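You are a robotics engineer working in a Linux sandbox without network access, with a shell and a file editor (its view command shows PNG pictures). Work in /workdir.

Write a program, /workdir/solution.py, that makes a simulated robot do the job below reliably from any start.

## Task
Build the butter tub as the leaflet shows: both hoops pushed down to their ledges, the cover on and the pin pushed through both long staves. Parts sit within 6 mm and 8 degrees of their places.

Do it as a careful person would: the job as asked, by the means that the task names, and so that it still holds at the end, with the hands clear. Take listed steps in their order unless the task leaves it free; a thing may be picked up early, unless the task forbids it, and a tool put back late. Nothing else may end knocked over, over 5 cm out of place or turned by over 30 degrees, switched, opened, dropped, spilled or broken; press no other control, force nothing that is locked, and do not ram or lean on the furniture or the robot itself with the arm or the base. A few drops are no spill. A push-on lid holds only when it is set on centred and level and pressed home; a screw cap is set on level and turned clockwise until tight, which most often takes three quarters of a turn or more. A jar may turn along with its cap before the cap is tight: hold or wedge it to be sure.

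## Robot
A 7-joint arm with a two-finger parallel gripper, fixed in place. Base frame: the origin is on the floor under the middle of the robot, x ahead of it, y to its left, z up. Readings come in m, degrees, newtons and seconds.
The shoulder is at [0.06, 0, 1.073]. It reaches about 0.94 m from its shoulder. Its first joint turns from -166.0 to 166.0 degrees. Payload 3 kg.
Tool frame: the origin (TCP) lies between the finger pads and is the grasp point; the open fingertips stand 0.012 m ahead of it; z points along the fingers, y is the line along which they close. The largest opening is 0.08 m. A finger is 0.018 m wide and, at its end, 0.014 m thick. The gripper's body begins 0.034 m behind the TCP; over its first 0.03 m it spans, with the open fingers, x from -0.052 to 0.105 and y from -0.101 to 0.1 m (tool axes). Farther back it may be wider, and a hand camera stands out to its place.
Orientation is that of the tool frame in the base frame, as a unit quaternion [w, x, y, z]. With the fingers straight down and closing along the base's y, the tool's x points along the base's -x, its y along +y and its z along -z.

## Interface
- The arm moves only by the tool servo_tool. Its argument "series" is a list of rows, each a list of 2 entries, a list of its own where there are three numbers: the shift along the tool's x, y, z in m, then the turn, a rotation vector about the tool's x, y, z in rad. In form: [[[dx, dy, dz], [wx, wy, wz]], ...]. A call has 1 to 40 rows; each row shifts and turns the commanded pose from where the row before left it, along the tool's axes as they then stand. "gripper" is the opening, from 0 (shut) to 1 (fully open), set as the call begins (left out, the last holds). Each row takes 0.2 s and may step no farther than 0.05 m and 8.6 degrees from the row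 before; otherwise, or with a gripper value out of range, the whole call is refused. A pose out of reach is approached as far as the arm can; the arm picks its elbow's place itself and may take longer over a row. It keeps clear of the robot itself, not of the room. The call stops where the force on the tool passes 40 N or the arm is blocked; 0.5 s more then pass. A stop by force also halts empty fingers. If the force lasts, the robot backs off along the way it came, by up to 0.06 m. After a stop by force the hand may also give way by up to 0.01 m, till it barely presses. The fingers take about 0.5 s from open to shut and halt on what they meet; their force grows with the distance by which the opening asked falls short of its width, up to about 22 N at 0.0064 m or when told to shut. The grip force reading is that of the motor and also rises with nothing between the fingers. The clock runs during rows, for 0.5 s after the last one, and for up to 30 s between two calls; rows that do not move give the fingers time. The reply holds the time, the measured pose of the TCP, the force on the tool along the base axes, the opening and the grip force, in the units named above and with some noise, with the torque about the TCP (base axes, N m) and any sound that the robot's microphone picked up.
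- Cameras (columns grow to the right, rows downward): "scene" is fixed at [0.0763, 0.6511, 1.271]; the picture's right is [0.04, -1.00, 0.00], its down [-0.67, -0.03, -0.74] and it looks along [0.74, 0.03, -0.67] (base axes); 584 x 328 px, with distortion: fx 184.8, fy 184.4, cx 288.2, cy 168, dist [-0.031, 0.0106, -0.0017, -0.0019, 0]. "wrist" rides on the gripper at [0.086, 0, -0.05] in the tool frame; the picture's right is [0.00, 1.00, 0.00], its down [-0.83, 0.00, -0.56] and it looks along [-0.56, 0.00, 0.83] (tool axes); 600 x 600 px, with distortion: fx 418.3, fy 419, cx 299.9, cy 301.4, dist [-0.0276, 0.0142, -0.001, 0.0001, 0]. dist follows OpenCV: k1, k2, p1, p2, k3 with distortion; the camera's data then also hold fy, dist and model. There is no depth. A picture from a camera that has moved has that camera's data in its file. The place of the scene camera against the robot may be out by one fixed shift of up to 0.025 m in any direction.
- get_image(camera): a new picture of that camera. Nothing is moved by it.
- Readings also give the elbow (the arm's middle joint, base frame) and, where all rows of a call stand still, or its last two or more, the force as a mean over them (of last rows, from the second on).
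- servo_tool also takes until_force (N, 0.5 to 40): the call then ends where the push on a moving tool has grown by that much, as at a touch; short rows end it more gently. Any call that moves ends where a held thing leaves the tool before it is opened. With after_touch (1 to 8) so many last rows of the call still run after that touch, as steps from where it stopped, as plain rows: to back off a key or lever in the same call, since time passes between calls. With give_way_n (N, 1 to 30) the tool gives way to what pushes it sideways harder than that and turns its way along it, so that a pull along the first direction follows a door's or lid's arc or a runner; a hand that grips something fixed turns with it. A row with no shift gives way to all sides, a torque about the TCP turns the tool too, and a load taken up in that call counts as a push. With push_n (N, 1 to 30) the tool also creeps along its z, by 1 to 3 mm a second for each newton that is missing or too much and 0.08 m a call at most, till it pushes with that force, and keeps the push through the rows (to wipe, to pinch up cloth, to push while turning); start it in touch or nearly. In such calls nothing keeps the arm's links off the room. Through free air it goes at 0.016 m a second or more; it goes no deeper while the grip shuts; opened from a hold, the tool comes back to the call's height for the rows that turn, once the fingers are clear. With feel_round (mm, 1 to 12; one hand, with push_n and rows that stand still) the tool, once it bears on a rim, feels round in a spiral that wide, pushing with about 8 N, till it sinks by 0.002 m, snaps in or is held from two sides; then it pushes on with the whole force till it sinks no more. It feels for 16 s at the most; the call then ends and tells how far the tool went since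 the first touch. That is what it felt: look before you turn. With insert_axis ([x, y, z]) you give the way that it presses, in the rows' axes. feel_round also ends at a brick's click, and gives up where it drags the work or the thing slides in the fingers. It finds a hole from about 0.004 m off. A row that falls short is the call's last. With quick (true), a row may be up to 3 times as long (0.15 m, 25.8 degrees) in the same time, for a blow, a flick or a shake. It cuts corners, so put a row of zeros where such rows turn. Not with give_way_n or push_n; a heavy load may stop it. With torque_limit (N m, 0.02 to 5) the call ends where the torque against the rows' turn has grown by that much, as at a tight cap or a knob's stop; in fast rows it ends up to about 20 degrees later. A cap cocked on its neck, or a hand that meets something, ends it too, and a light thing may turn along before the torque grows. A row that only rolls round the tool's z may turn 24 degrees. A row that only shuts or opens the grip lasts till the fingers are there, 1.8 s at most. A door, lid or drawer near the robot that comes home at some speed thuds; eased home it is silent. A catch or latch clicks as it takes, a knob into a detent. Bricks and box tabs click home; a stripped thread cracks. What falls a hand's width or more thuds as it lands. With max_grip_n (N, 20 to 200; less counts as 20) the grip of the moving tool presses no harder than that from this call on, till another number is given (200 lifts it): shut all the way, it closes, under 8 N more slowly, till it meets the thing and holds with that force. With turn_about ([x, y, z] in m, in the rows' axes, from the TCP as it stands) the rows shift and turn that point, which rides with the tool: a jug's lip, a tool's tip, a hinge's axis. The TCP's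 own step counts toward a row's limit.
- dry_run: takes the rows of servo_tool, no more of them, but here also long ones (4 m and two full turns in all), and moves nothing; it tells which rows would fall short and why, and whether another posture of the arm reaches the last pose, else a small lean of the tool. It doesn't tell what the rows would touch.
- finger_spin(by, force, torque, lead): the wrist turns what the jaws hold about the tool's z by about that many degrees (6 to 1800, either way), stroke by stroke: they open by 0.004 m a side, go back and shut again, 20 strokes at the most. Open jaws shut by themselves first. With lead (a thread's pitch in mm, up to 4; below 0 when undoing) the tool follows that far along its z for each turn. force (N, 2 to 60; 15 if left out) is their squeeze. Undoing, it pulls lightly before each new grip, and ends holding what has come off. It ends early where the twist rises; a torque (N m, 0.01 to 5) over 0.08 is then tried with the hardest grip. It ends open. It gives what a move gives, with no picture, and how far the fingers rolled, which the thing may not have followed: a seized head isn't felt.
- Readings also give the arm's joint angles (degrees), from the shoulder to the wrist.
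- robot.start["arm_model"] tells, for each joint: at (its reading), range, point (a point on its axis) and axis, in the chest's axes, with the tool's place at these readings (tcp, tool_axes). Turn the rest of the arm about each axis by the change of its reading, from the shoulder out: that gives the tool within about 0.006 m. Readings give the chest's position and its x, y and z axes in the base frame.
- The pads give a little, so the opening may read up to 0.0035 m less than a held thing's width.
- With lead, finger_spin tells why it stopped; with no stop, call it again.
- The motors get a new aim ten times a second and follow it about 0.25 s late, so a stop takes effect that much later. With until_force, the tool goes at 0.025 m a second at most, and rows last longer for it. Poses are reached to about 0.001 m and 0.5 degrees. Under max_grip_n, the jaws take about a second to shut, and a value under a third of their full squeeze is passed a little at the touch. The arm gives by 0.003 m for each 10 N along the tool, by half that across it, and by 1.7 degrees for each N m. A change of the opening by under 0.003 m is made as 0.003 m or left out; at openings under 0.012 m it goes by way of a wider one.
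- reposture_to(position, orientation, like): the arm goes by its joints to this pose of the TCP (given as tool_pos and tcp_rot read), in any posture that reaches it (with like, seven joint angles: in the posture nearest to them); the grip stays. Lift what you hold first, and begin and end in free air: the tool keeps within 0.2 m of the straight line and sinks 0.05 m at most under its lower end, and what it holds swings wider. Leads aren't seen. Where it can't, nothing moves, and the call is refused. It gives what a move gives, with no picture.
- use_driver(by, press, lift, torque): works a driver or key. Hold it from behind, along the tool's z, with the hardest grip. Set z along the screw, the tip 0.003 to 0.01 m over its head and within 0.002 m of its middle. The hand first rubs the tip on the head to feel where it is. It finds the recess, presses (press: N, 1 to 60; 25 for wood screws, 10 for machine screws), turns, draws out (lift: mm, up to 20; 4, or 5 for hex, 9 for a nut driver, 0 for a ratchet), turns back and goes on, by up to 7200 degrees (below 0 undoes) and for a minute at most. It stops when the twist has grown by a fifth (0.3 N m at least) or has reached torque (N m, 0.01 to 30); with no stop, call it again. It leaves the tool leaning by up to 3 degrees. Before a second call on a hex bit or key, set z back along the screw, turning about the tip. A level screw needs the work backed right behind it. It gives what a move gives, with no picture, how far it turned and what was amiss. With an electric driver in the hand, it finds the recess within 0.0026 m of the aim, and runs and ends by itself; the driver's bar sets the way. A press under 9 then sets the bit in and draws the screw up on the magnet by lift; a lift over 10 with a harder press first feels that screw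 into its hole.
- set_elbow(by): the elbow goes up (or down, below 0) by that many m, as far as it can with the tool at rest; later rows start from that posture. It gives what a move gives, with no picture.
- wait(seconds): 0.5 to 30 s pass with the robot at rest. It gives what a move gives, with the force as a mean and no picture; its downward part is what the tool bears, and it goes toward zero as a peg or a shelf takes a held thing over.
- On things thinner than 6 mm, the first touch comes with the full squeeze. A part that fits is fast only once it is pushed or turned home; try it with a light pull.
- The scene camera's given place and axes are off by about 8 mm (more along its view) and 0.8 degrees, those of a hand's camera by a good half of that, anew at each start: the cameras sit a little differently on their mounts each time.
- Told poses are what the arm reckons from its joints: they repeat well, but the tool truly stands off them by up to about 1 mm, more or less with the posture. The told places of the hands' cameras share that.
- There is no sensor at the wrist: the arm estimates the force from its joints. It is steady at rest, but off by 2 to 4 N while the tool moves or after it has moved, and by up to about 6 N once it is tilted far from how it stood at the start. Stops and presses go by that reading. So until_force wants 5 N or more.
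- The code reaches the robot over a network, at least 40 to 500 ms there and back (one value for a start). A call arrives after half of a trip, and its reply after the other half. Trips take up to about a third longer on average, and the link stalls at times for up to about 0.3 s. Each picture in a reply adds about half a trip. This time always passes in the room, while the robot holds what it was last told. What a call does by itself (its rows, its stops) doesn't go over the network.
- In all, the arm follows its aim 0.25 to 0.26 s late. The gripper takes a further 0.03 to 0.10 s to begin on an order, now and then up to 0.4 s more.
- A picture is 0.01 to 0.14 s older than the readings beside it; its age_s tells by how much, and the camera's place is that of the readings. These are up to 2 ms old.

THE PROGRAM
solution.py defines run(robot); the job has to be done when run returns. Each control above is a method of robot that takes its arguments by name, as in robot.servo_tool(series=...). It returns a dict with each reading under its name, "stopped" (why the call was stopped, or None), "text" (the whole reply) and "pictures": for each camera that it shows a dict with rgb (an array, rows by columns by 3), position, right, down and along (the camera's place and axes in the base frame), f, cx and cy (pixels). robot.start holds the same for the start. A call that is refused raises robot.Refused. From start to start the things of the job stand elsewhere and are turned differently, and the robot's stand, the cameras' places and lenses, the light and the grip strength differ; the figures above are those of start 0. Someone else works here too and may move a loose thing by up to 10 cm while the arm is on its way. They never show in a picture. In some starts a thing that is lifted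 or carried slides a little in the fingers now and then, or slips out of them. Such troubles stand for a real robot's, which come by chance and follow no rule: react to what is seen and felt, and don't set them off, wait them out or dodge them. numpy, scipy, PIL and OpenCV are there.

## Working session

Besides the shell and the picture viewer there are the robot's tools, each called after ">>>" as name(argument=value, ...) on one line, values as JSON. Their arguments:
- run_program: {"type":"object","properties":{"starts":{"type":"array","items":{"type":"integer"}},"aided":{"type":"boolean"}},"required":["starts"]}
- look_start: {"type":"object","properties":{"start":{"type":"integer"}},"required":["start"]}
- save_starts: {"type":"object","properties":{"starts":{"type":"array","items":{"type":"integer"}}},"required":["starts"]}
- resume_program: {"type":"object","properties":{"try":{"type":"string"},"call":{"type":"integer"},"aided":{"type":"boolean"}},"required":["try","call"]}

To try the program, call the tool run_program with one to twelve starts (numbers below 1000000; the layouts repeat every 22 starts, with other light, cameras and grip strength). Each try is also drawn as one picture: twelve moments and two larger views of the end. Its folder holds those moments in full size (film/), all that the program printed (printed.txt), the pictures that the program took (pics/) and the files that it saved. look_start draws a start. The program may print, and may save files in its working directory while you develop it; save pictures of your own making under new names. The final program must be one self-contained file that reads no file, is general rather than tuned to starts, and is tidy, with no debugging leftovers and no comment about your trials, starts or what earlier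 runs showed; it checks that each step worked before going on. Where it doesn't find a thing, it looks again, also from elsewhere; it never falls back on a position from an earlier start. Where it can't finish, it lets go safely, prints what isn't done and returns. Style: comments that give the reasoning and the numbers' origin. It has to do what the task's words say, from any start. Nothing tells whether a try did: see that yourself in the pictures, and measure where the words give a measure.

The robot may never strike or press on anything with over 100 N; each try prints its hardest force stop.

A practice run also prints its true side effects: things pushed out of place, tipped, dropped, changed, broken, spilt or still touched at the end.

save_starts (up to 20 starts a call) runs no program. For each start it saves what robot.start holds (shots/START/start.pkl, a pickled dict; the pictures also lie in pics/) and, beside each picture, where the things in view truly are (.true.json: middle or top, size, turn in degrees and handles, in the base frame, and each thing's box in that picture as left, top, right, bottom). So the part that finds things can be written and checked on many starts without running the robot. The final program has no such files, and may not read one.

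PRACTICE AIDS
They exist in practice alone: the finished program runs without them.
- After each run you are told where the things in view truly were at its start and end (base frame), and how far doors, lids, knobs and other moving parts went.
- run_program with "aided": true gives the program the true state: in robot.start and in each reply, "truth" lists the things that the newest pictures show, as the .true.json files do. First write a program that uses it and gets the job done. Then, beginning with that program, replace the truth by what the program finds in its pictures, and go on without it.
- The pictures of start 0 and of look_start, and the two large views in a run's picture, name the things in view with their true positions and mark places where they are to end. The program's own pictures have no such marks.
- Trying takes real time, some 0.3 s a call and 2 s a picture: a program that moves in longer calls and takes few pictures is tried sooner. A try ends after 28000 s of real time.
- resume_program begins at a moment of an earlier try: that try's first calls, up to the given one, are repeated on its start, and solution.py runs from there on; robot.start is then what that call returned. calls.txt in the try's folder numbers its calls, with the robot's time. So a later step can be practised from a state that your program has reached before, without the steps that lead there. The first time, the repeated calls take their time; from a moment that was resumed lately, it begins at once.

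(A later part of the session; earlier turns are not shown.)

```bash
cd /workdir/dev; cat src/10_geometry.py src/20_parts.py src/30_arm.py
```

```text
from contextlib import contextmanager
from functools import cached_property, lru_cache
from itertools import product

import cv2
import numpy as np
from scipy.spatial.transform import Rotation

# ------------------------------------------------------------------ geometry
# Lengths are in m and angles in rad unless a name says otherwise. A pose is a
# 4 x 4 matrix. A box is a 5 x 3 array: its three axes, its middle, its half sizes.

MM = 0.001
DEG = np.pi / 180
UP = np.array([0.0, 0.0, 1.0])
norm = np.linalg.norm


def unit(v):
    v = np.asarray(v, float)
    return v / (norm(v, axis=-1, keepdims=True) + 1e-12)


def dot(a, b):
    return np.einsum("...i,...i->...", a, b)


def rot(axis, angle):
    """Rotation matrices about x, y or z (axis 0, 1, 2)."""
    angle = np.asarray(angle, float)
    i, j = (axis + 1) % 3, (axis + 2) % 3
    R = np.zeros(angle.shape + (3, 3))
    R[..., axis, axis] = 1
    R[..., i, i] = R[..., j, j] = np.cos(angle)
    R[..., j, i] = np.sin(angle)
    R[..., i, j] = -R[..., j, i]
    return R


def from_rotvec(w):
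    return Rotation.from_rotvec(w).as_matrix()


def to_rotvec(R):
    return Rotation.from_matrix(R).as_rotvec()


def axes(z, x):
    """The right-handed frame with this z, and its x as near to the given x as can be."""
    z = unit(z)
    y = unit(np.cross(z, x))
    return np.stack([np.cross(y, z), y, z + 0 * y], -1)


def pose(R=np.eye(3), p=(0, 0, 0)):
    R, p = np.asarray(R, float), np.asarray(p, float)
    T = np.zeros(np.broadcast_shapes(R.shape[:-2], p.shape[:-1]) + (4, 4))
    T[..., :3, :3], T[..., :3, 3], T[..., 3, 3] = R, p, 1
    return T


def inv(T):
    Rt = np.swapaxes(T[..., :3, :3], -1, -2)
    return pose(Rt, -(Rt @ T[..., :3, 3:])[..., 0])


def apply(T, points):
    return np.asarray(points, float) @ np.swapaxes(T[..., :3, :3], -1, -2) + (
        T[:3, 3] if T.ndim == 2 else T[..., None, :3, 3])


def shifted(T, by):
    return pose(T[..., :3, :3], T[..., :3, 3] + by)


def heading(v):
    return np.arctan2(v[..., 1], v[..., 0])


def level_dir(angle):
    return rot(2, angle)[..., 0]


def angle_between(a, b):
    return np.arccos(np.clip(dot(unit(a), unit(b)), -1, 1))


def apart(A, B):
    """Distance and angle between two poses."""
    return norm(A[:3, 3] - B[:3, 3]), norm(to_rotvec(A[:3, :3].T @ B[:3, :3]))


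def between(A, B, step, turn):
    """Poses on the straight way from A to B (A left out), at most step and turn apart."""
    w = to_rotvec(A[:3, :3].T @ B[:3, :3])
    way = B[:3, 3] - A[:3, 3]
    n = int(max(1, np.ceil(norm(way) / step), np.ceil(norm(w) / turn)))
    f = np.arange(1, n + 1)[:, None] / n
    return pose(A[:3, :3] @ from_rotvec(f * w), A[:3, 3] + f * way)


def box(x, y, z):
    """A box from its spans along x, y and z in mm."""
    lo, hi = np.sort(np.array([x, y, z], float).T, 0) * MM
    return np.vstack([np.eye(3), (lo + hi) / 2, (hi - lo) / 2])


def placed(T, boxes):
    """Boxes (n) carried by one pose or by many: the result is (..., n, 5, 3)."""
    out = boxes @ np.swapaxes(T[..., None, :3, :3], -1, -2)
    out[..., 3, :] += T[..., None, :3, 3]
    out[..., 4, :] = boxes[..., 4, :]
    return out


def grown(boxes, by):
    out = boxes.copy()
    out[..., 4, :] += by
    return out


SIGNS = np.array([[x, y, z] for x in (-1, 1) for y in (-1, 1) for z in (-1, 1)], float)
NO_BOXES = np.zeros((0, 5, 3))


def corners(boxes):
    return boxes[..., 3:4, :] + (SIGNS * boxes[..., 4:5, :]) @ boxes[..., :3, :]


def point_gaps(points, boxes):
    """Distance of each point (n) from each box (m), 0 inside: (n, m)."""
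    local = points @ boxes[:, :3].reshape(-1, 3).T - dot(boxes[:, :3], boxes[:, 3:4]).ravel()
    out = np.maximum(np.abs(local) - boxes[:, 4].ravel(), 0).reshape(len(points), len(boxes), 3)
    return np.sqrt(dot(out, out))


def pair_gaps(a, b):
    """Gap between boxes a[i] and b[i] by the 15 separating axes; below 0 where they overlap."""
    R = a[:, :3] @ np.swapaxes(b[:, :3], 1, 2)
    A = np.abs(R)
    t = dot(a[:, :3], (b[:, 3] - a[:, 3])[:, None])
    ha, hb = a[:, 4], b[:, 4]
    best = np.maximum((np.abs(t) - ha - dot(A, hb[:, None])).max(1),
                      (np.abs((t[:, None] @ R)[:, 0]) - hb - (ha[:, None] @ A)[:, 0]).max(1))
    i, j = [1, 2, 0], [2, 0, 1]
    reach = np.abs(t[:, j, None] * R[:, i] - t[:, i, None] * R[:, j])
    width = (ha[:, i, None] * A[:, j] + ha[:, j, None] * A[:, i]
             + hb[:, None, i] * A[:, :, j] + hb[:, None, j] * A[:, :, i])
    length = np.sqrt(np.maximum(1 - R * R, 0))
    crossed = np.where(length > 0.05, (reach - width) / np.maximum(length, 0.05), -np.inf)
    return np.maximum(best, crossed.max((1, 2)))


def gaps(moving, fixed, far=0.03):
    """For each moving box, the gap to the nearest fixed box, cut off at far."""
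    flat = moving.reshape(-1, 5, 3)
    out = np.full(len(flat), float(far))
    for s in range(0, len(flat), 4000):
        a = flat[s:s + 4000]
        reach = norm(a[:, 4], axis=1) + far
        lo, hi = (a[:, 3] - reach[:, None]).min(0), (a[:, 3] + reach[:, None]).max(0)
        span = (np.abs(fixed[:, :3]) * fixed[:, 4, :, None]).sum(1)
        b = fixed[((fixed[:, 3] + span > lo) & (fixed[:, 3] - span < hi)).all(1)]
        i, j = np.nonzero(point_gaps(a[:, 3], b) < reach[:, None])
        if len(i):
            np.minimum.at(out, s + i, pair_gaps(a[i], b[j]))
    return out.reshape(moving.shape[:-2])


def hidden(eye, points, boxes):
    """Which points have one of the boxes between them and the eye."""
    if not len(boxes) or not len(points):
        return np.zeros(len(points), bool)
    start = dot(boxes[:, :3], eye - boxes[:, 3:4])
    way = ((points - eye) @ boxes[:, :3].reshape(-1, 3).T).reshape(len(points), -1, 3)
    way = 1 / np.where(np.abs(way) < 1e-9, 1e-9, way)
    mid, half = -start * way, boxes[:, 4] * np.abs(way)
    enter, leave = (mid - half).max(2), (mid + half).min(2)
    return ((enter < leave) & (enter < 1) & (leave > 0)).any(1)


# ------------------------------------------------------------------ the kit
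# Sizes in mm, measured by fitting these same outlines to close pictures of the parts.


def loft(rings, caps=True):
    """Edges (start, end and both face normals) of a solid stacked from counter-clockwise rings along z."""
    S = np.asarray(rings, float) * MM
    nxt = np.roll(S, -1, 1)
    side = unit(np.cross(unit(nxt[1:] - S[:-1]), unit(S[1:] - nxt[:-1])))
    cap = np.tile(UP, (1, S.shape[1], 1))
    faces = np.concatenate([-cap if caps else side[:1], side, cap])
    groups = ((S, S[:-1]), (nxt, S[1:]), (faces[:-1], side), (faces[1:], np.roll(side, 1, 1)))
    return np.stack([np.concatenate([g.reshape(-1, 3) for g in group]) for group in groups], 1)


def outline(ring, z, inward=False):
    """The top edge of an upright wall; inward where the wall faces the ring's middle."""
    A = np.c_[ring, np.full(len(ring), z)] * MM
    B = np.roll(A, -1, 0)
    wall = np.cross(unit(B - A), UP)
    return np.stack([A, B, np.tile(UP, (len(A), 1)), -wall if inward else wall], 1)


def circle(radius, n=48, phase=0.0):
    return radius * level_dir(phase + np.arange(n) * 2 * np.pi / n)[:, :2]


def rectangle(x, y):
    return np.array([(x[0], y[0]), (x[1], y[0]), (x[1], y[1]), (x[0], y[1])], float)


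def at_height(ring, z):
    return np.c_[ring, np.full(len(ring), z)]


def carried(T, edges):
    return np.concatenate([apply(T, edges[:, :2]), edges[:, 2:] @ T[:3, :3].T], 1)


def ring_boxes(inner, outer, z, n=20):
    half = (inner + outer) / 2 * np.tan(np.pi / n)
    return placed(pose(rot(2, np.arange(n) * 2 * np.pi / n)),
                  np.array([box((inner, outer), (-half, half), z)]))[:, 0]


def disc_boxes(apothem, z, n=10):
    """A regular polygon as the union of the strips between its opposite sides."""
    half = apothem * np.tan(np.pi / n)
    return placed(pose(rot(2, np.arange(n // 2) * 2 * np.pi / n)),
                  np.array([box((-apothem, apothem), (-half, half), z)]))[:, 0]


class Shape:
    """A part's edges as sample points, the boxes round it, and boxes within it that hide its far edges."""

    def __init__(self, name, edges, boxes, core=NO_BOXES, step=0.006):
        self.name, self.boxes, self.core = name, np.array(boxes), np.array(core)
        edges = np.concatenate(edges)
        length = norm(edges[:, 1] - edges[:, 0], axis=1)
        bend = angle_between(edges[:, 2], edges[:, 3])
        keep = (length > 1.5 * MM) & (bend > 2 * DEG)
        edges, length, bend = edges[keep], length[keep], bend[keep]
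        count = np.maximum(1, np.round(length / step)).astype(int)
        e = np.repeat(np.arange(len(edges)), count)
        f = np.concatenate([(np.arange(c) + 0.5) / c for c in count])[:, None]
        self.points = edges[e, 0] + f * (edges[e, 1] - edges[e, 0])
        self.along = unit(edges[e, 1] - edges[e, 0])
        self.normals = edges[e, 2:]
        self.length = (length / count)[e]
        # The facets of a round surface show only where they form its outline.
        self.crease = bend[e] > 32 * DEG
        tips = corners(self.boxes).reshape(-1, 3)
        self.middle = (tips.min(0) + tips.max(0)) / 2
        self.size = norm(tips - self.middle, axis=1).max()


def stave_shape(name, height):
    """Origin: foot of the flat inner face. x points out of the tub and z up the stave."""
    def section(z, thick, cut=0.0, inner=0.0):
        # The sides are bevelled by 18 degrees (ten staves); the outer face is an arc.
        corner = thick - 3.1 * (56 + thick) / 70
        half = [17.5 + 0.325 * x - cut for x in (inner, corner)]
        arc = [(thick - (thick - corner) * s * s, half[1] * s, z) for s in np.linspace(-1, 1, 5)]
        return [(inner, half[0], z), (inner, -half[0], z)] + arc

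    edges = [loft([section(0, 12.7, 2.7, 2.3), section(5.5, 14), section(52, 14), section(55, 11),
                   section(95, 11), section(98, 8), section(height - 5, 8), section(height, 6)])]
    if name == "long stave":
        for x, sign in ((0, -1), (8, 1)):
            rim = outline(circle(HOLE_RADIUS / MM, 12), 0, inward=True)
            edges.append(carried(pose(axes((sign, 0, 0), UP), (x * MM, 0, HOLE_HEIGHT)), rim))
    steps = ((14, 21, (0, 55)), (11, 20, (55, 98)), (8, 19.2, (98, height)))
    shape = Shape(name, edges, [box((0, t), (-w, w), z) for t, w, z in steps],
                  [box((0.4, t - 3.2), (-17.3, 17.3), (max(z[0] - 3, 5), z[1] - 3)) for t, _, z in steps])
    shape.height = height * MM
    # For rough searches: some points on the sharp edges, and the straight edges that a line
    # in space may be, each with the number of turns to try about it.
    lengthwise = np.flatnonzero(shape.crease & (np.abs(shape.along[:, 2]) > 0.95))
    crosswise = np.flatnonzero(shape.crease & (np.abs(shape.along[:, 1]) > 0.9)
                               & (np.abs(np.abs(shape.points[:, 1]) - 0.011) < 0.006))
    crosswise = crosswise[np.abs(shape.points[crosswise, 2] - shape.middle[2]) > 0.058]
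    shape.sparse = np.r_[lengthwise[::3], crosswise]
    y = shape.points[shape.sparse, 1]
    side = np.arange(len(y)) < len(lengthwise[::3])
    shape.regions = np.float32([side & (y > 0), side & (y < 0), ~side]).T
    runs = [((0, 17.5, 3), (0, 17.5, height)), ((10.9, 21, 5), (10.9, 21, 52)), ((8, 20.1, 55), (8, 20.1, 95)),
            ((11.5, 21.2, 5), (7.5, 20, 95)), ((11.5, 21.2, 5), (4, 19, height)), ((5.2, 19.2, 98), (5.2, 19.2, height))]
    shape.anchors = [(*(np.array(run) * (MM, side * MM, MM)), 48) for run in runs for side in (-1, 1)]
    shape.anchors += [(*(np.array([(x, -18, z), (x, 18, z)]) * MM), 120)
                      for x, z in ((2, 0), (11, 3), (11, 53), (8, 96), (2, height))]
    return shape


def hoop_shape(name, inner):
    """Origin: middle of the lower rim. The wall is 4.5 mm thick and 17 mm high."""
    outer = inner + 4.5
    rims = np.concatenate([outline(circle(outer), 17), outline(circle(inner), 17, inward=True)])
    lower = carried(pose(rot(0, np.pi), (0, 0, 17 * MM)), rims)
    shape = Shape(name, [rims, lower], ring_boxes(inner, outer, (0, 17)),
                  ring_boxes(inner + 1, outer - 1.5, (1, 16)), step=0.009)
    shape.radius = (inner + outer) / 2 * MM
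    return shape


def cover_shape():
    """Origin: middle of the plug's underside. x runs along the handle, from flat to flat."""
    first = np.arccos(53.4 / 62.9)
    angles = np.linspace(first, np.pi - first, 15)
    rim = 62.9 * level_dir(np.r_[angles, angles + np.pi])[:, :2]
    handle = rectangle((-39.5, 39.5), (-7.4, 7.4))
    edges = [loft([at_height(rim, 8), at_height(rim, 17)]),
             loft([at_height(handle, 17), at_height(handle, 32)], caps=False)]
    grip = box((-39.5, 39.5), (-7.4, 7.4), (17, 32))
    boxes = [grip, box((-53.4, 53.4), (-40, 40), (0, 17)), box((-42, 42), (-54, 54), (0, 17)),
             box((-25, 25), (-62, 62), (8, 17))]
    core = [grown(grip, -0.5 * MM), box((-52, 52), (-33, 33), (9, 16.5)), box((-33, 33), (-52, 52), (9, 16.5))]
    return Shape("cover", edges, boxes, core, step=0.008)


def pin_shape():
    """Origin: the tip. z runs to the head."""
    profile = ((3, 0), (5, 5), (5, 145), (9.9, 145.01), (9.9, 171.5))
    return Shape("pin", [loft([at_height(circle(r, 20), z) for r, z in profile])],
                 [box((-5, 5), (-5, 5), (0, 145)), box((-9.5, 9.5), (-9.5, 9.5), (145, 171.5))],
                 [box((-3.3, 3.3), (-3.3, 3.3), (1, 146)), box((-6.8, 6.8), (-6.8, 6.8), (145.5, 171))])


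def bottom_shape(rim):
    """Origin: middle of the underside. x points at one of the ten flats of the floor."""
    floor = circle(53.1 / np.cos(np.pi / 10), 10, np.pi / 10)
    edges = [outline(floor, 26), outline(circle(74.5), 28), outline(circle(71.05), 28, inward=True)]
    return Shape("tub bottom", edges if rim else edges[:1],
                 np.concatenate([ring_boxes(71, 74.5, (0, 28)), disc_boxes(54.5, (0, 26))]),
                 np.concatenate([ring_boxes(71.3, 73.3, (0, 27)), disc_boxes(52.3, (0, 25))]), step=0.008)


def board_shape():
    """Origin: on the board's face where the tub belongs. The two racks lie toward -x."""
    edges = [outline(rectangle((-430, 430), (-215, 115)), -1.8)]     # below its eased corner
    boxes = [box((-430, 430), (-215, 115), (-12, 0))]
    for y in RACK_ROWS:
        edges.append(outline(rectangle((-400, -130), (y - 31, y + 31)), RACK_HEIGHT))
        boxes.append(box((-400, -130), (y - 31, y + 31), (0, RACK_HEIGHT)))
        edges += [outline(rectangle((x - 8, x + 8), (y - 23.5, y + 23.5)), RACK_HEIGHT, inward=True)
                  for x in RACK_SLOTS]
    boxes += [box((x - 6, x + 6), (-176, -146), (0, 23)) for x in (-47, 30)]     # the pin's rests
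    # Between its slots a rack is solid.
    ends = np.r_[-400, np.add.outer(RACK_SLOTS, (-8, 8)).ravel(), -130].reshape(-1, 2)
    core = [box(x, (y - 31, y + 31), (0, RACK_HEIGHT)) for x in ends for y in RACK_ROWS]
    core += [box((-400, -130), (y + s * 23.5, y + s * 31), (0, RACK_HEIGHT)) for s in (-1, 1) for y in RACK_ROWS]
    return Shape("board", edges, boxes, grown(np.array(boxes[:1] + core), -MM), step=0.012)


RACK_ROWS, RACK_SLOTS, RACK_HEIGHT = (5, -135), (-375, -320, -265, -210, -155), 21.5
BOARD_THICKNESS = 0.010
HOLE_HEIGHT, HOLE_RADIUS = 0.160, 0.0065
SHORT, LONG = stave_shape("short stave", 125), stave_shape("long stave", 180)
LIGHT_HOOP, DARK_HOOP = hoop_shape("light hoop", 66.6), hoop_shape("dark hoop", 63.6)
BOTTOM, FLOOR = bottom_shape(rim=True), bottom_shape(rim=False)
COVER, PIN, BOARD = cover_shape(), pin_shape(), board_shape()


class Part:
    """A shape and the pose at which it was last seen."""

    def __init__(self, shape, T, score=0.0):
        self.shape, self.T, self.score = shape, T, score
        self.gain = self.lead = self.shown = 0.0
        self.failed = []        # grasps that did not hold, as tool poses in the part's frame
        self.shoves = 0         # how often it was moved only to make room

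    @property
    def boxes(self):
        return placed(self.T, self.shape.boxes)

    @property
    def middle(self):
        return apply(self.T, self.shape.middle)


def boxes_of(parts):
    return np.concatenate([NO_BOXES] + [part.boxes for part in parts])


# ------------------------------------------------------------------ the arm's kinematics and bulk
# Link vectors with all joints at 0, as they follow from robot.start["arm_model"].

SHOULDER = np.array([0.06, 0.0, 1.073])
UPPER_ARM = np.array([0.0825, 0.0, 0.316])
FOREARM = np.array([-0.0825, 0.0, 0.384])
WRIST_TO_TCP = np.array([-0.088, 0.0, 0.207])
LIMITS = DEG * np.array([[-164, 164], [-99, 99], [-164, 164], [6, 174],
                         [-164, 164], [-33, 179], [-209, 119]], float)
FULL_OPENING = 0.08

# The hand in the tool frame. The outer spans are the data sheet's; the steps
# between them were measured in pictures of the hand.
HAND = np.array([
    box((-21, 21), (-101, 101), (-64, -34)),     # body, near the fingers
    box((-26, 26), (-104, 102), (-104, -64)),    # body, behind
    box((-32, 32), (-70, 70), (-104, -76)),      # body, round the flange
    box((-52, -20), (-23, 23), (-95, -46)),      # box on its back
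    box((72, 106), (-17, 17), (-85, -44)),       # camera
    box((30, 80), (-8, 8), (-108, -66)),         # camera's stalk
    box((-45, 45), (-102, 45), (-158, -100)),    # flange with its grip
])
WRIST_BULK = np.array([box((-132, 48), (-56, 56), (-82, 51))])
FOREARM_BULK = np.array([box((-56, 56), (-60, 130), (-260, 53))])
# The robot's own column and the camera pole behind it, in the base frame.
ROBOT_BULK = np.array([box((-160, 160), (-150, 150), (600, 1200))])
# The wrist camera in the tool frame: its right, down and along axes and its place.
CAMERA = pose(axes((-0.56, 0, 0.83), (0, 1, 0)), (0.086, 0, -0.05))


def fingers(opening):
    """Each finger as three boxes: it is 14 mm thick at its end and 27 mm at its root."""
    y = opening / 2 / MM
    return np.array([box((-w, w), (s * y, s * (y + thick)), z) for s in (-1, 1)
                     for w, thick, z in ((9, 14, (0, 12)), (9.5, 18, (-12, 0)), (11, 27, (-34, -12)))])


def hand_boxes(opening):
    return np.concatenate([fingers(opening), HAND])


def chain(q):
    """The frames after each joint, and the places of elbow, wrist and TCP."""
    frames = [rot(2, q[..., 0])]
    for joint, axis in enumerate((1, 2, 1, 2, 1, 2), 1):
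        frames.append(frames[-1] @ rot(axis, q[..., joint]))
    elbow = SHOULDER + frames[2] @ UPPER_ARM
    wrist = elbow + frames[3] @ FOREARM
    return frames, elbow, wrist, wrist + frames[5] @ WRIST_TO_TCP


def tool_pose(q):
    frames, _, _, tcp = chain(q)
    return pose(frames[6], tcp)


def link_boxes(q):
    frames, _, wrist, _ = chain(q)
    return np.concatenate([placed(pose(frames[5], wrist), WRIST_BULK),
                           placed(pose(frames[4], wrist), FOREARM_BULK)], -3)


def joint_room(q):
    return np.minimum(q - LIMITS[:, 0], LIMITS[:, 1] - q)


def posture_cost(q):
    """Low for an upright elbow, far from the joints' stops and from full stretch (joint 4 at 27 degrees)."""
    return (0.5 * q[..., 2] ** 2 + 0.1 * q[..., 4] ** 2
            + 15 * (np.maximum(0, 0.35 - joint_room(q)) ** 2).sum(-1)
            + 8 * np.maximum(0, 55 * DEG - q[..., 3]) ** 2)


def postures(T, steps=110):
    """All postures that reach a pose, best first. For a given joint 7 the rest has a closed form."""
    q7 = np.linspace(*LIMITS[6], steps)
    R6 = T[:3, :3] @ rot(2, -q7)
    to_wrist = T[:3, 3] - R6 @ WRIST_TO_TCP - SHOULDER
    a, b = norm(UPPER_ARM), norm(FOREARM)
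    straight = np.arctan2(UPPER_ARM[0], UPPER_ARM[2]) - np.arctan2(FOREARM[0], FOREARM[2])
    with np.errstate(invalid="ignore"):
        q4 = straight + np.arccos((dot(to_wrist, to_wrist) - a * a - b * b) / (2 * a * b))
        in4 = rot(1, -q4) @ UPPER_ARM + FOREARM
        in6 = (to_wrist[:, None] @ R6)[:, 0]
        q5 = np.arcsin(-in6[:, 1] / in4[:, 0])
    k = np.tile(np.flatnonzero(np.isfinite(q5)), 2)
    q5 = q5[k]
    q5[len(k) // 2:] = -q5[len(k) // 2:] % (2 * np.pi) - np.pi
    q6 = np.arctan2(in4[k, 0] * np.cos(q5), in4[k, 2]) - np.arctan2(in6[k, 0], in6[k, 2])
    q6 = (q6 + np.pi / 2) % (2 * np.pi) - np.pi / 2
    R3 = R6[k] @ rot(1, -q6) @ rot(2, -q5) @ rot(1, -q4[k])
    q = np.concatenate([np.stack([
        np.arctan2(s * R3[:, 1, 2], s * R3[:, 0, 2]), s * np.arccos(np.clip(R3[:, 2, 2], -1, 1)),
        np.arctan2(s * R3[:, 2, 1], -s * R3[:, 2, 0]), q4[k], q5, q6, q7[k]], -1) for s in (1, -1)])
    q = q[(joint_room(q).min(1) > 6 * DEG) & (q[:, 3] > 36 * DEG) & (np.abs(q[:, 2]) < 75 * DEG)]
    return q[np.argsort(posture_cost(q))]


def follow(q, poses):
    """The postures along close-set poses by least joint motion, as the servo goes; None if it cannot."""
    out = []
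    for T in poses:
        before = q
        for _ in range(10):
            frames, elbow, wrist, tcp = chain(q)
            E = T[:3, :3] @ frames[6].T
            error = np.r_[T[:3, 3] - tcp, (E - E.T)[[2, 0, 1], [1, 2, 0]] / 2]
            if norm(error) < 0.002:
                break
            spin = np.array([F[:, 2 - k % 2] for k, F in enumerate(frames)])
            lever = tcp - np.array([SHOULDER, SHOULDER, SHOULDER, elbow, wrist, wrist, tcp])
            J = np.hstack([np.cross(spin, lever), spin]).T
            free = J.T * np.clip(joint_room(q) / (14 * DEG), 0, 1)[:, None] ** 4       # a joint near its stop does less
            q = q + free @ np.linalg.solve(J @ free + 2e-5 * np.eye(6), error)
        else:
            return None
        if joint_room(q).min() < 2 * DEG or q[3] < 32 * DEG or np.abs(q - before).max() > 25 * DEG:
            return None
        out.append(q)
    return np.array(out)
```

```bash
cd /workdir/dev; cat src/40_vision.py src/60_motion.py
```

```text
# ------------------------------------------------------------------ pictures, and fitting outlines to them


class Mount:
    """How far the hand camera truly sits from its told place, in its own axes."""

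    def __init__(self):
        self.offset = np.eye(4)


class View:
    """A picture with its lens distortion taken out, and the camera's pose."""

    def __init__(self, picture, mount=None, opening=None):
        rgb = np.asarray(picture["rgb"])
        self.size = np.array(rgb.shape[1::-1])
        self.f = np.array([picture["f"], picture.get("fy", picture["f"])])
        self.centre = np.array([picture["cx"], picture["cy"]])
        K = np.array([[self.f[0], 0, self.centre[0]], [0, self.f[1], self.centre[1]], [0, 0, 1]])
        self.rgb = cv2.undistort(rgb, K, np.array(picture.get("dist", np.zeros(5)), float))
        frame = np.column_stack([picture[k] for k in ("right", "down", "along")])
        self.told = pose(Rotation.from_matrix(frame).as_matrix(), picture["position"])
        self.mount = mount or Mount()
        self.free = np.zeros(rgb.shape[:2], np.uint8)
        self.free[5:-5, 5:-5] = 1
        if opening is not None:
            self.uncovered(self.free, placed(self.told @ inv(CAMERA), grown(fingers(opening), 3 * MM)))
        # Brightness and two colour differences: wood on wood may differ in colour alone.
        mix = np.float32([[0.3, 0.55, 0.15], [1, -1, 0], [0, -1, 1]])
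        self.colour = cv2.transform(cv2.GaussianBlur(self.rgb.astype(np.float32), (0, 0), 0.7), mix)

    @cached_property
    def gradient(self):
        """The colour gradient's size, and its direction as the cosine and sine of the doubled angle."""
        gx, gy = (cv2.Sobel(self.colour, -1, dx, 1 - dx, scale=1 / 8) for dx in (1, 0))
        xx, yy, xy = (cv2.GaussianBlur(dot(a, b), (0, 0), 0.6) for a, b in ((gx, gx), (gy, gy), (gx, gy)))
        size = np.hypot(xx - yy, 2 * xy) + 1e-6
        return np.sqrt(size), (xx - yy) / size, 2 * xy / size

    @cached_property
    def grain(self):
        """The gradient that noise and wood grain give; most of a picture has no edge."""
        return float(np.median(self.gradient[0][::5, ::5])) + 0.15

    @cached_property
    def edges(self):
        """Thinned edges, smeared by a pixel, with their doubled angles: clutter sums to 0 along an outline."""
        size, c, s = self.gradient
        across = np.dstack([np.sqrt(np.abs(1 + c) / 2), np.copysign(np.sqrt(np.abs(1 - c) / 2), s)])
        grid = np.dstack(np.meshgrid(*(np.arange(n, dtype=np.float32) for n in self.size)))
        ridge = (size >= self.sample(grid + across, size)) & (size > self.sample(grid - across, size))
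        strength = ridge * np.clip(size / self.grain / 2.5 - 0.5, 0, 1) * self.free
        return np.dstack([cv2.GaussianBlur(np.dstack([strength * c, strength * s]), (0, 0), 1.1) * 2.5, self.free])

    def broad_edges(self, without=NO_BOXES):
        """The edges smeared more widely, for rough poses, less those that the given boxes cover."""
        free = self.uncovered(self.free.copy(), without)
        return np.dstack([cv2.GaussianBlur(self.edges[..., :2] * free[..., None], (0, 0), 1.6) * 1.55, free])

    @cached_property
    def segments(self):
        """The straight edges of 14 pixels or more, as pairs of pixels."""
        grey = np.clip(self.colour[..., 0] * 1.6 / self.grain, 0, None)
        grey = np.where(grey < 170, grey, 170 + 85 * np.tanh((grey - 170) / 120)).astype(np.uint8)
        found = cv2.createLineSegmentDetector(cv2.LSD_REFINE_STD, 1.0).detect(grey)[0]
        ends = np.zeros((0, 2, 2)) if found is None else found.reshape(-1, 2, 2).astype(float)
        return ends[(norm(ends[:, 1] - ends[:, 0], axis=1) > 14) & (self.lookup(self.free, ends.mean(1)) > 0)]

    def evidence(self, points, along, field=None):
        """About 1 where the picture has an edge through the point in that direction, and whether it shows it."""
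        lens = np.array([[self.f[0], 0, self.centre[0]], [0, self.f[1], self.centre[1]], [0, 0, 1]])
        M = (lens @ self.T[:3, :3].T).astype(np.float32)
        size = points.shape[:-1]
        x, y, w = M @ points.reshape(-1, 3).T.astype(np.float32, copy=False) - np.float32(M @ self.eye)[:, None]
        dx, dy, dw = M @ np.broadcast_to(along, points.shape).reshape(-1, 3).T.astype(np.float32, copy=False)
        w = 1 / np.maximum(w, 1e-3)
        x, y = x * w, y * w
        dx, dy = dx - x * dw, dy - y * dw
        cell = (np.clip(y + 0.5, 0, self.size[1] - 1.0, dtype=np.float32).astype(np.int32) * int(self.size[0])
                + np.clip(x + 0.5, 0, self.size[0] - 1.0, dtype=np.float32).astype(np.int32))
        c, s, free = (self.edges if field is None else field).reshape(-1, 3).take(cell, 0).T
        xx, yy = dx * dx, dy * dy
        return ((c * (yy - xx) - 2 * s * dx * dy) / (xx + yy + 1e-6)).reshape(size), free.reshape(size)

    @property
    def T(self):
        return self.told @ self.mount.offset

    @property
    def eye(self):
        return self.T[:3, 3]

    def uncovered(self, mask, boxes):
        """Clear in the mask what these boxes cover."""
        for tips in corners(boxes):
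            if self.local(tips)[:, 2].min() > 0.005:
                cv2.fillConvexPoly(mask, cv2.convexHull(self.pixels(tips).astype(np.int32)), 0)
        return mask

    def local(self, points):
        T = self.T
        return (points - T[:3, 3]) @ T[:3, :3]

    def pixels(self, points):
        X = self.local(points)
        return X[..., :2] / np.maximum(X[..., 2:], 1e-3) * self.f + self.centre

    def rays(self, pixels):
        flat = (pixels - self.centre) / self.f
        return np.concatenate([flat, np.ones_like(flat[..., :1])], -1) @ self.T[:3, :3].T

    def lookup(self, image, pixels):
        """The image's values at the nearest pixels; beyond the picture, those at its border."""
        u = np.clip(pixels + 0.5, 0, self.size - 1).astype(int)
        return image[u[..., 1], u[..., 0]]

    def shows(self, points):
        return self.lookup(self.free, self.pixels(points)) > 0

    def sample(self, pixels, image=None):
        """Interpolated values on a grid of pixels (rows, columns, 2)."""
        return cv2.remap(self.colour if image is None else image, pixels.astype(np.float32), None,
                         cv2.INTER_LINEAR, borderMode=cv2.BORDER_REPLICATE)


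def seen(part, view, cover=NO_BOXES):
    """The indices of the part's edge points that the view should show."""
    shape, eye = part.shape, apply(inv(part.T), view.eye)
    facing = dot(shape.normals, (eye - shape.points)[:, None]) > 0
    i = np.flatnonzero((facing[:, 0] != facing[:, 1]) | (facing[:, 0] & shape.crease))
    i = i[view.shows(apply(part.T, shape.points[i]))]
    i = i[~hidden(eye, shape.points[i], shape.core)]
    return i[~hidden(view.eye, apply(part.T, shape.points[i]), cover)]


def search(view, points, along, reach):
    """Look across each edge point for an edge within reach pixels.

    Gives the normal, how far along it the edge lies, how clear it is (0 to 1) and the pixels per m of edge.
    """
    u = view.pixels(points)
    t = (view.pixels(points + 0.1 * MM * along) - u) / (0.1 * MM)
    scale = norm(t, axis=1) + 1e-9
    t = t / scale[:, None]
    n = t[:, ::-1] * [-1, 1]
    s = np.arange(-reach - 1, reach + 1.01, 0.5)
    line = (u[:, None] + s[:, None] * n[:, None]).astype(np.float32)
    profile = sum(view.sample(line + np.float32(k * t[:, None])) for k in (-2, 0, 2))
    step = profile[:, 2:] - profile[:, :-2]
    step = np.sqrt(dot(step, step)) / (3 * view.grain)
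    s, middle = s[2:-2], step[:, 1:-1]
    merit = ((middle > step[:, 2:]) & (middle >= step[:, :-2])) * np.log1p(middle ** 2 / 4) * np.exp(-1.4 * (s / reach) ** 2)
    rows, k = np.arange(len(u)), merit.argmax(1)
    before, peak, after = (step[rows, k + d] for d in range(3))
    offset = s[k] + 0.25 * (before - after) / np.minimum(before - 2 * peak + after, -1e-6)
    clear = np.clip(peak / 2.5 - 0.5, 0, 1) * (merit[rows, k] > 0)
    return n, np.where(clear > 0, offset, 0), clear, scale


def pull(view, points, n):
    """How many pixels each point's image moves along n for each m that the point moves, in the base frame."""
    X = view.local(points)
    g = n * view.f / X[:, 2:]
    return np.c_[g, -dot(g, X[:, :2]) / X[:, 2]] @ view.T[:3, :3].T


def nudged(T, about, step):
    """A pose shifted by step[:3] and turned by step[3:] about a point."""
    R = from_rotvec(step[3:])
    return pose(R, about - R @ about + step[:3]) @ T


def robust_step(J, offset, weight, stiffness, spread):
    """Least squares for J step = offset, in which edges that miss by more than spread pixels count less."""
    step, H = np.zeros(J.shape[1]), np.diag(stiffness)
    for widen in (2, 1.4, 1, 1):
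        w = weight / (1 + ((J @ step - offset) / (widen * spread)) ** 2) ** 2
        H = (J.T * w) @ J + np.diag(stiffness)
        step = np.linalg.solve(H, (J.T * w) @ offset)
    return step, H


# Weak springs that keep a fit from drifting where the pictures say nothing: 1 pixel for 2 mm or 2 degrees.
LOOSE = 1 / np.array([2 * MM] * 3 + [2 * DEG] * 3) ** 2
LEVEL = LOOSE * [1, 1, 1, 1e8, 1e8, 1]
STANDING = LOOSE * [1, 1, 1e8, 1, 1, 1]
SLIDING = LOOSE * [1, 1, 1e8, 1e8, 1e8, 1]


def matches(part, view, cover, reach):
    i = seen(part, view, cover)
    if not len(i):
        return None
    points = apply(part.T, part.shape.points[i])
    n, offset, clear, scale = search(view, points, part.shape.along[i] @ part.T[:3, :3].T, reach)
    return i, points, n, offset, clear, scale * part.shape.length[i]


def near_boxes(part, views, boxes):
    """Those of the boxes that could stand between the part and one of the views."""
    if not len(boxes):
        return boxes
    way = np.concatenate([np.linspace(part.middle, view.eye, 8) for view in views])
    return boxes[point_gaps(way, boxes).min(0) < part.shape.size + 0.03]


def fit(part, views, cover=NO_BOXES, reaches=(5, 3, 2, 2), stiffness=LOOSE):
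    """Move the part till its edges lie on those of the pictures."""
    for reach in reaches:
        rows, middle = [], part.middle
        for view in views:
            found = matches(part, view, cover, reach)
            if found:
                _, points, n, offset, clear, pixels = found
                g = pull(view, points, n)
                rows.append(np.c_[g, np.cross(points - middle, g), offset, clear * np.minimum(pixels / 6, 1.5)])
        if rows:
            rows = np.concatenate(rows)
            step, _ = robust_step(rows[:, :6], rows[:, 6], rows[:, 7], stiffness, max(0.7, reach / 3))
            part.T = nudged(part.T, middle, step)
    return part


def rate(part, views, cover=NO_BOXES):
    """Set the part's score, the share of its visible edges that the pictures bear out, and its gain.

    Shown is the length of those edges. The gain is the length of edge found less half the length missed, in pixels. It serves to
    compare rival poses, so edges that run together in a picture count once.
    """
    found = total = 0.0
    for view in views:
        match = matches(part, view, cover, 2)
        if match:
            _, points, n, offset, clear, pixels = match
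            u = view.pixels(points).astype(np.float32)
            n, half = n.astype(np.float32), pixels.astype(np.float32) / 2
            t = n[:, ::-1] * np.float32([-1, 1])
            across, along = (np.abs(d @ u.T - dot(d, u)[:, None]) for d in (n, t))
            overlap = np.clip(half + half[:, None] - along, 0, 2 * np.minimum(half, half[:, None]))
            crowd = (overlap * np.clip(2 - across / 1.2, 0, 1) * (np.abs(n @ n.T) > 0.9)).sum(1)
            weight = pixels * pixels / np.maximum(crowd, 1e-6)
            found += (weight * clear * np.exp(-0.5 * (offset / 0.6) ** 2)).sum()
            total += weight.sum()
    part.score, part.gain, part.shown = found / (total + 30), found - 0.5 * (total - found), total
    return part


def calibrate(mount, parts, sightings):
    """Fit the hand camera's mounting error along with the poses of level parts seen from several sides.

    A sighting is the part's index, a view, and the part as fitted to that view alone.
    """
    marks = []
    for k, view, own in sightings:
        found = matches(own, view, NO_BOXES, 2)
        if found:
            i, points, n, offset, clear, _ = found
            marks.append((k, view, i, n, dot(view.pixels(points), n) + offset, clear))
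    for spread in (20, 5, 1.5, 0.7):
        rows = []
        for k, view, i, n, mark, clear in marks:
            points = apply(parts[k].T, parts[k].shape.points[i])
            g = pull(view, points, n)
            own = g @ view.T[:3, :3]
            row = np.zeros((len(g), 6 * len(parts) + 8))
            row[:, 6 * k:6 * k + 6] = np.c_[g, np.cross(points - parts[k].middle, g)]
            row[:, -8:] = np.c_[-own, -np.cross(view.local(points), own), mark - dot(view.pixels(points), n), clear]
            rows.append(row)
        # The mount is off by about 4 mm and 0.5 degrees: that weighs as a quarter pixel at a dozen points.
        prior = np.zeros((6, 6 * len(parts) + 8))
        scale = 0.25 / np.repeat([4 * MM, 0.5 * DEG], 3)
        error = np.r_[mount.offset[:3, 3], to_rotvec(mount.offset[:3, :3])]
        prior[:, -8:] = np.c_[np.diag(scale), -scale * error, np.full(6, 12)]
        rows = np.concatenate(rows + [prior])
        step, _ = robust_step(rows[:, :-2], rows[:, -2], rows[:, -1], np.r_[np.tile(LEVEL, len(parts)), LOOSE] / 100, spread)
        for k, part in enumerate(parts):
            part.T = nudged(part.T, part.middle, step[6 * k:6 * k + 6])
        mount.offset = mount.offset @ pose(from_rotvec(step[-3:]), step[-6:-3])
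# ------------------------------------------------------------------ moving the arm


class Trouble(Exception):
    """A step did not go as planned; the caller looks again and tries anew."""


class Arm:
    """The robot's controls in terms of poses in the base frame."""

    def __init__(self, robot):
        self.robot = robot
        self.mount = Mount()
        self.aim = np.eye(4)
        self.note(robot.start)

    def note(self, reply):
        w, x, y, z = reply["tcp_rot"]
        self.T = pose(Rotation.from_quat([x, y, z, w]).as_matrix(), reply["tool_pos"])
        self.q = np.array(reply["joint angles"]) * DEG
        self.opening = reply["finger_gap"]
        self.force = np.array(reply.get("mean force", reply["force"]))
        self.stopped = reply["stopped"]
        # Rows count from the commanded pose, which the tool follows to within 1 mm and 0.5 degrees.
        if self.stopped or np.any(np.greater(apart(self.aim, self.T), (1.6 * MM, 0.8 * DEG))):
            self.aim = self.T

    def call(self, control, aim, **arguments):
        try:
            reply = getattr(self.robot, control)(**arguments)
        except self.robot.Refused as refusal:
            raise Trouble(f"{control} was refused: {refusal}") from refusal
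        self.aim = aim
        self.note(reply)

    def servo(self, *goals, step=0.04, turn=8 * DEG, rest=0, **options):
        """Straight ways from goal to goal, in rows of 0.2 s, and so many rows at rest after them."""
        way = [self.aim]
        for goal in goals:
            way += list(between(way[-1], goal, step, turn))
        way = np.array(way + way[-1:] * rest)
        moves = inv(way[:-1]) @ way[1:]
        rows = np.stack([moves[:, :3, 3], to_rotvec(moves[:, :3, :3])], 1).round(7).tolist()
        for first in range(0, len(rows), 40):
            self.call("servo_tool", way[min(first + 40, len(rows))], series=rows[first:first + 40], **options)
            if self.stopped:
                break

    def grip(self, opening, **options):
        self.servo(rest=1, gripper=float(np.clip(opening / FULL_OPENING, 0, 1)), **options)

    def swing(self, q):
        """Go by the joints. Pieces of 80 degrees at most keep the tool on the way that was checked; refused ones are halved."""
        longest = 80 * DEG
        while True:
            pieces = np.ceil(np.abs((q - self.q) * [1, 1, 1, 1, 1, 1, 0.5]).max() / longest + 1e-9)
            via = self.q + (q - self.q) / pieces
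            T = tool_pose(via)
            x, y, z, w = Rotation.from_matrix(T[:3, :3]).as_quat().tolist()
            try:
                self.call("reposture_to", T, position=T[:3, 3].tolist(), orientation=[w, x, y, z],
                          like=(via / DEG).tolist())
            except Trouble:
                if longest < 15 * DEG:
                    raise
                longest /= 2
                continue
            if self.stopped or np.abs(self.q - via).max() > 0.5 * longest:
                raise Trouble(f"the arm did not swing as asked: {self.stopped}")
            if pieces == 1:
                return

    def feel(self, *goals, force=7, step=0.005):
        """Go gently till a touch; gives how far short of the last goal the tool has stopped."""
        self.servo(*goals, step=step, until_force=force)
        return apart(self.T, goals[-1])[0]

    def picture(self, with_fingers=False):
        # A picture may be 0.14 s older than its readings, so the hand has to be at rest.
        self.servo(rest=1)
        return View(self.robot.get_image(camera="wrist")["pictures"]["wrist"], self.mount,
                    None if with_fingers else self.opening)


def room_on_way(q, tool, obstacles, far=0.03):
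    """The least gap of the tool's boxes and the wrist's links over a run of postures."""
    boxes = np.concatenate([placed(tool_pose(q), tool), link_boxes(q)], -3)
    return gaps(boxes, obstacles, far).min()


def joint_line(a, b):
    n = int(np.ceil(np.abs(b - a).max() / (4 * DEG))) + 2
    return np.linspace(a, b, n)


def straight_way(q, goal, tool, obstacles, margin):
    """The postures of a straight servo move if it keeps the margin, or half the gap at its ends; else None."""
    way = follow(q, between(tool_pose(q), goal, 0.02, 8 * DEG))
    if way is None:
        return None
    ends = room_on_way(np.array([q, way[-1]]), tool, obstacles, 0.04)
    return way if room_on_way(way, tool, obstacles) >= min(margin, ends / 2, ends - 0.5 * MM) else None


def ways_up(q, tool, obstacles):
    """Postures that a straight move up from q reaches, lowest first; far out it also draws the hand in."""
    T = tool_pose(q)
    inward = unit((SHOULDER - T[:3, 3]) * [1, 1, 0])
    found = [q]
    for rise in (0.05, 0.1, 0.16, 0.22, 0.3):
        for pull in (0, 0.35, 0.8, -0.4):
            way = straight_way(q, shifted(T, rise * (UP + pull * inward)), tool, obstacles, 0.01)
            if way is not None:
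                found.append(way[-1])
                break
    return found


def route(start, goal, tool, obstacles):
    """A clear way between two postures: [] for a straight move, else the postures between which to swing."""
    way = straight_way(start, tool_pose(goal), tool, obstacles, 0.02)
    if way is not None and np.abs(way[-1] - goal)[3:].max() < 8 * DEG:
        return []
    ups, downs = ways_up(start, tool, obstacles), ways_up(goal, tool, obstacles)
    pairs = sorted(((i, j) for i in range(len(ups)) for j in range(len(downs))), key=sum)
    # The way may lead through a posture with the hand high, level and drawn in.
    high = np.array([(start[0] + goal[0]) / 2, -10 * DEG, 0, 95 * DEG, 0, 95 * DEG, (start[6] + goal[6]) / 2])
    routes = [[ups[i], downs[j]] for i, j in pairs] + [[ups[i], high, downs[j]] for i, j in pairs[::-1][:4]]
    rooms = []
    for stops in routes:
        rooms.append(min(room_on_way(joint_line(a, b), tool, obstacles, 0.05) for a, b in zip(stops, stops[1:])))
        if rooms[-1] > 0.035:
            return stops
    return routes[np.argmax(rooms)] if max(rooms) > 0.015 else None


def travel(arm, q, goal, tool, obstacles):
    """Bring the tool to the goal pose in about the posture q."""
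    stops = route(arm.q, q, tool, obstacles)
    if stops is None:
        raise Trouble("no clear way for the arm")
    if stops:
        if np.abs(stops[0] - arm.q).max() > 1e-6:
            arm.servo(tool_pose(stops[0]))
        for stop in stops[1:]:
            if not arm.stopped:
                arm.swing(stop)
    if not arm.stopped and np.any(np.greater(apart(arm.T, goal), (1.5 * MM, 1 * DEG))):
        arm.servo(goal)
    if arm.stopped or apart(arm.T, goal)[0] > 6 * MM:
        raise Trouble(f"the arm did not get there: {arm.stopped}")


def viewpoints(arm, eye, target, tool, obstacles, rolls=None):
    """Postures that put the camera at the eye, looking at the target, the nearest first."""
    look = unit(target - eye)
    base = axes(look, np.cross(eye - SHOULDER, UP))
    found = []
    for roll in np.arange(-180, 180, 20) * DEG if rolls is None else rolls:
        T = pose(base @ rot(2, roll), eye) @ inv(CAMERA)
        q = postures(T)
        if len(q):
            cost = posture_cost(q) + 0.5 * np.abs((q - arm.q) * [1, 1, 1, 1, 1, 1, 0.6]).max(1)
            found.append((cost.min(), q[cost.argmin()], T))
    found.sort(key=lambda f: f[0])
    return (f for f in found if room_on_way(f[1], tool, obstacles) > 0.02)


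def look(arm, eye, target, obstacles, rolls=None):
    """Take a picture from about this eye: nearer the robot or higher where it has to be. None if there is no way."""
    tool = hand_boxes(arm.opening)
    inward = unit((SHOULDER - eye) * [1, 1, 0])
    for pull, rise in ((0, 0), (0, 0.04), (0.05, 0), (0.05, 0.06), (0.1, 0), (0.1, 0.1), (0.16, 0.03), (0.24, 0.03)):
        for _, (_, q, T) in zip(range(2), viewpoints(arm, eye + pull * inward + rise * UP, target, tool, obstacles, rolls)):
            try:
                travel(arm, q, T, tool, obstacles)
            except Trouble:
                continue
            return arm.picture()
    return None
```

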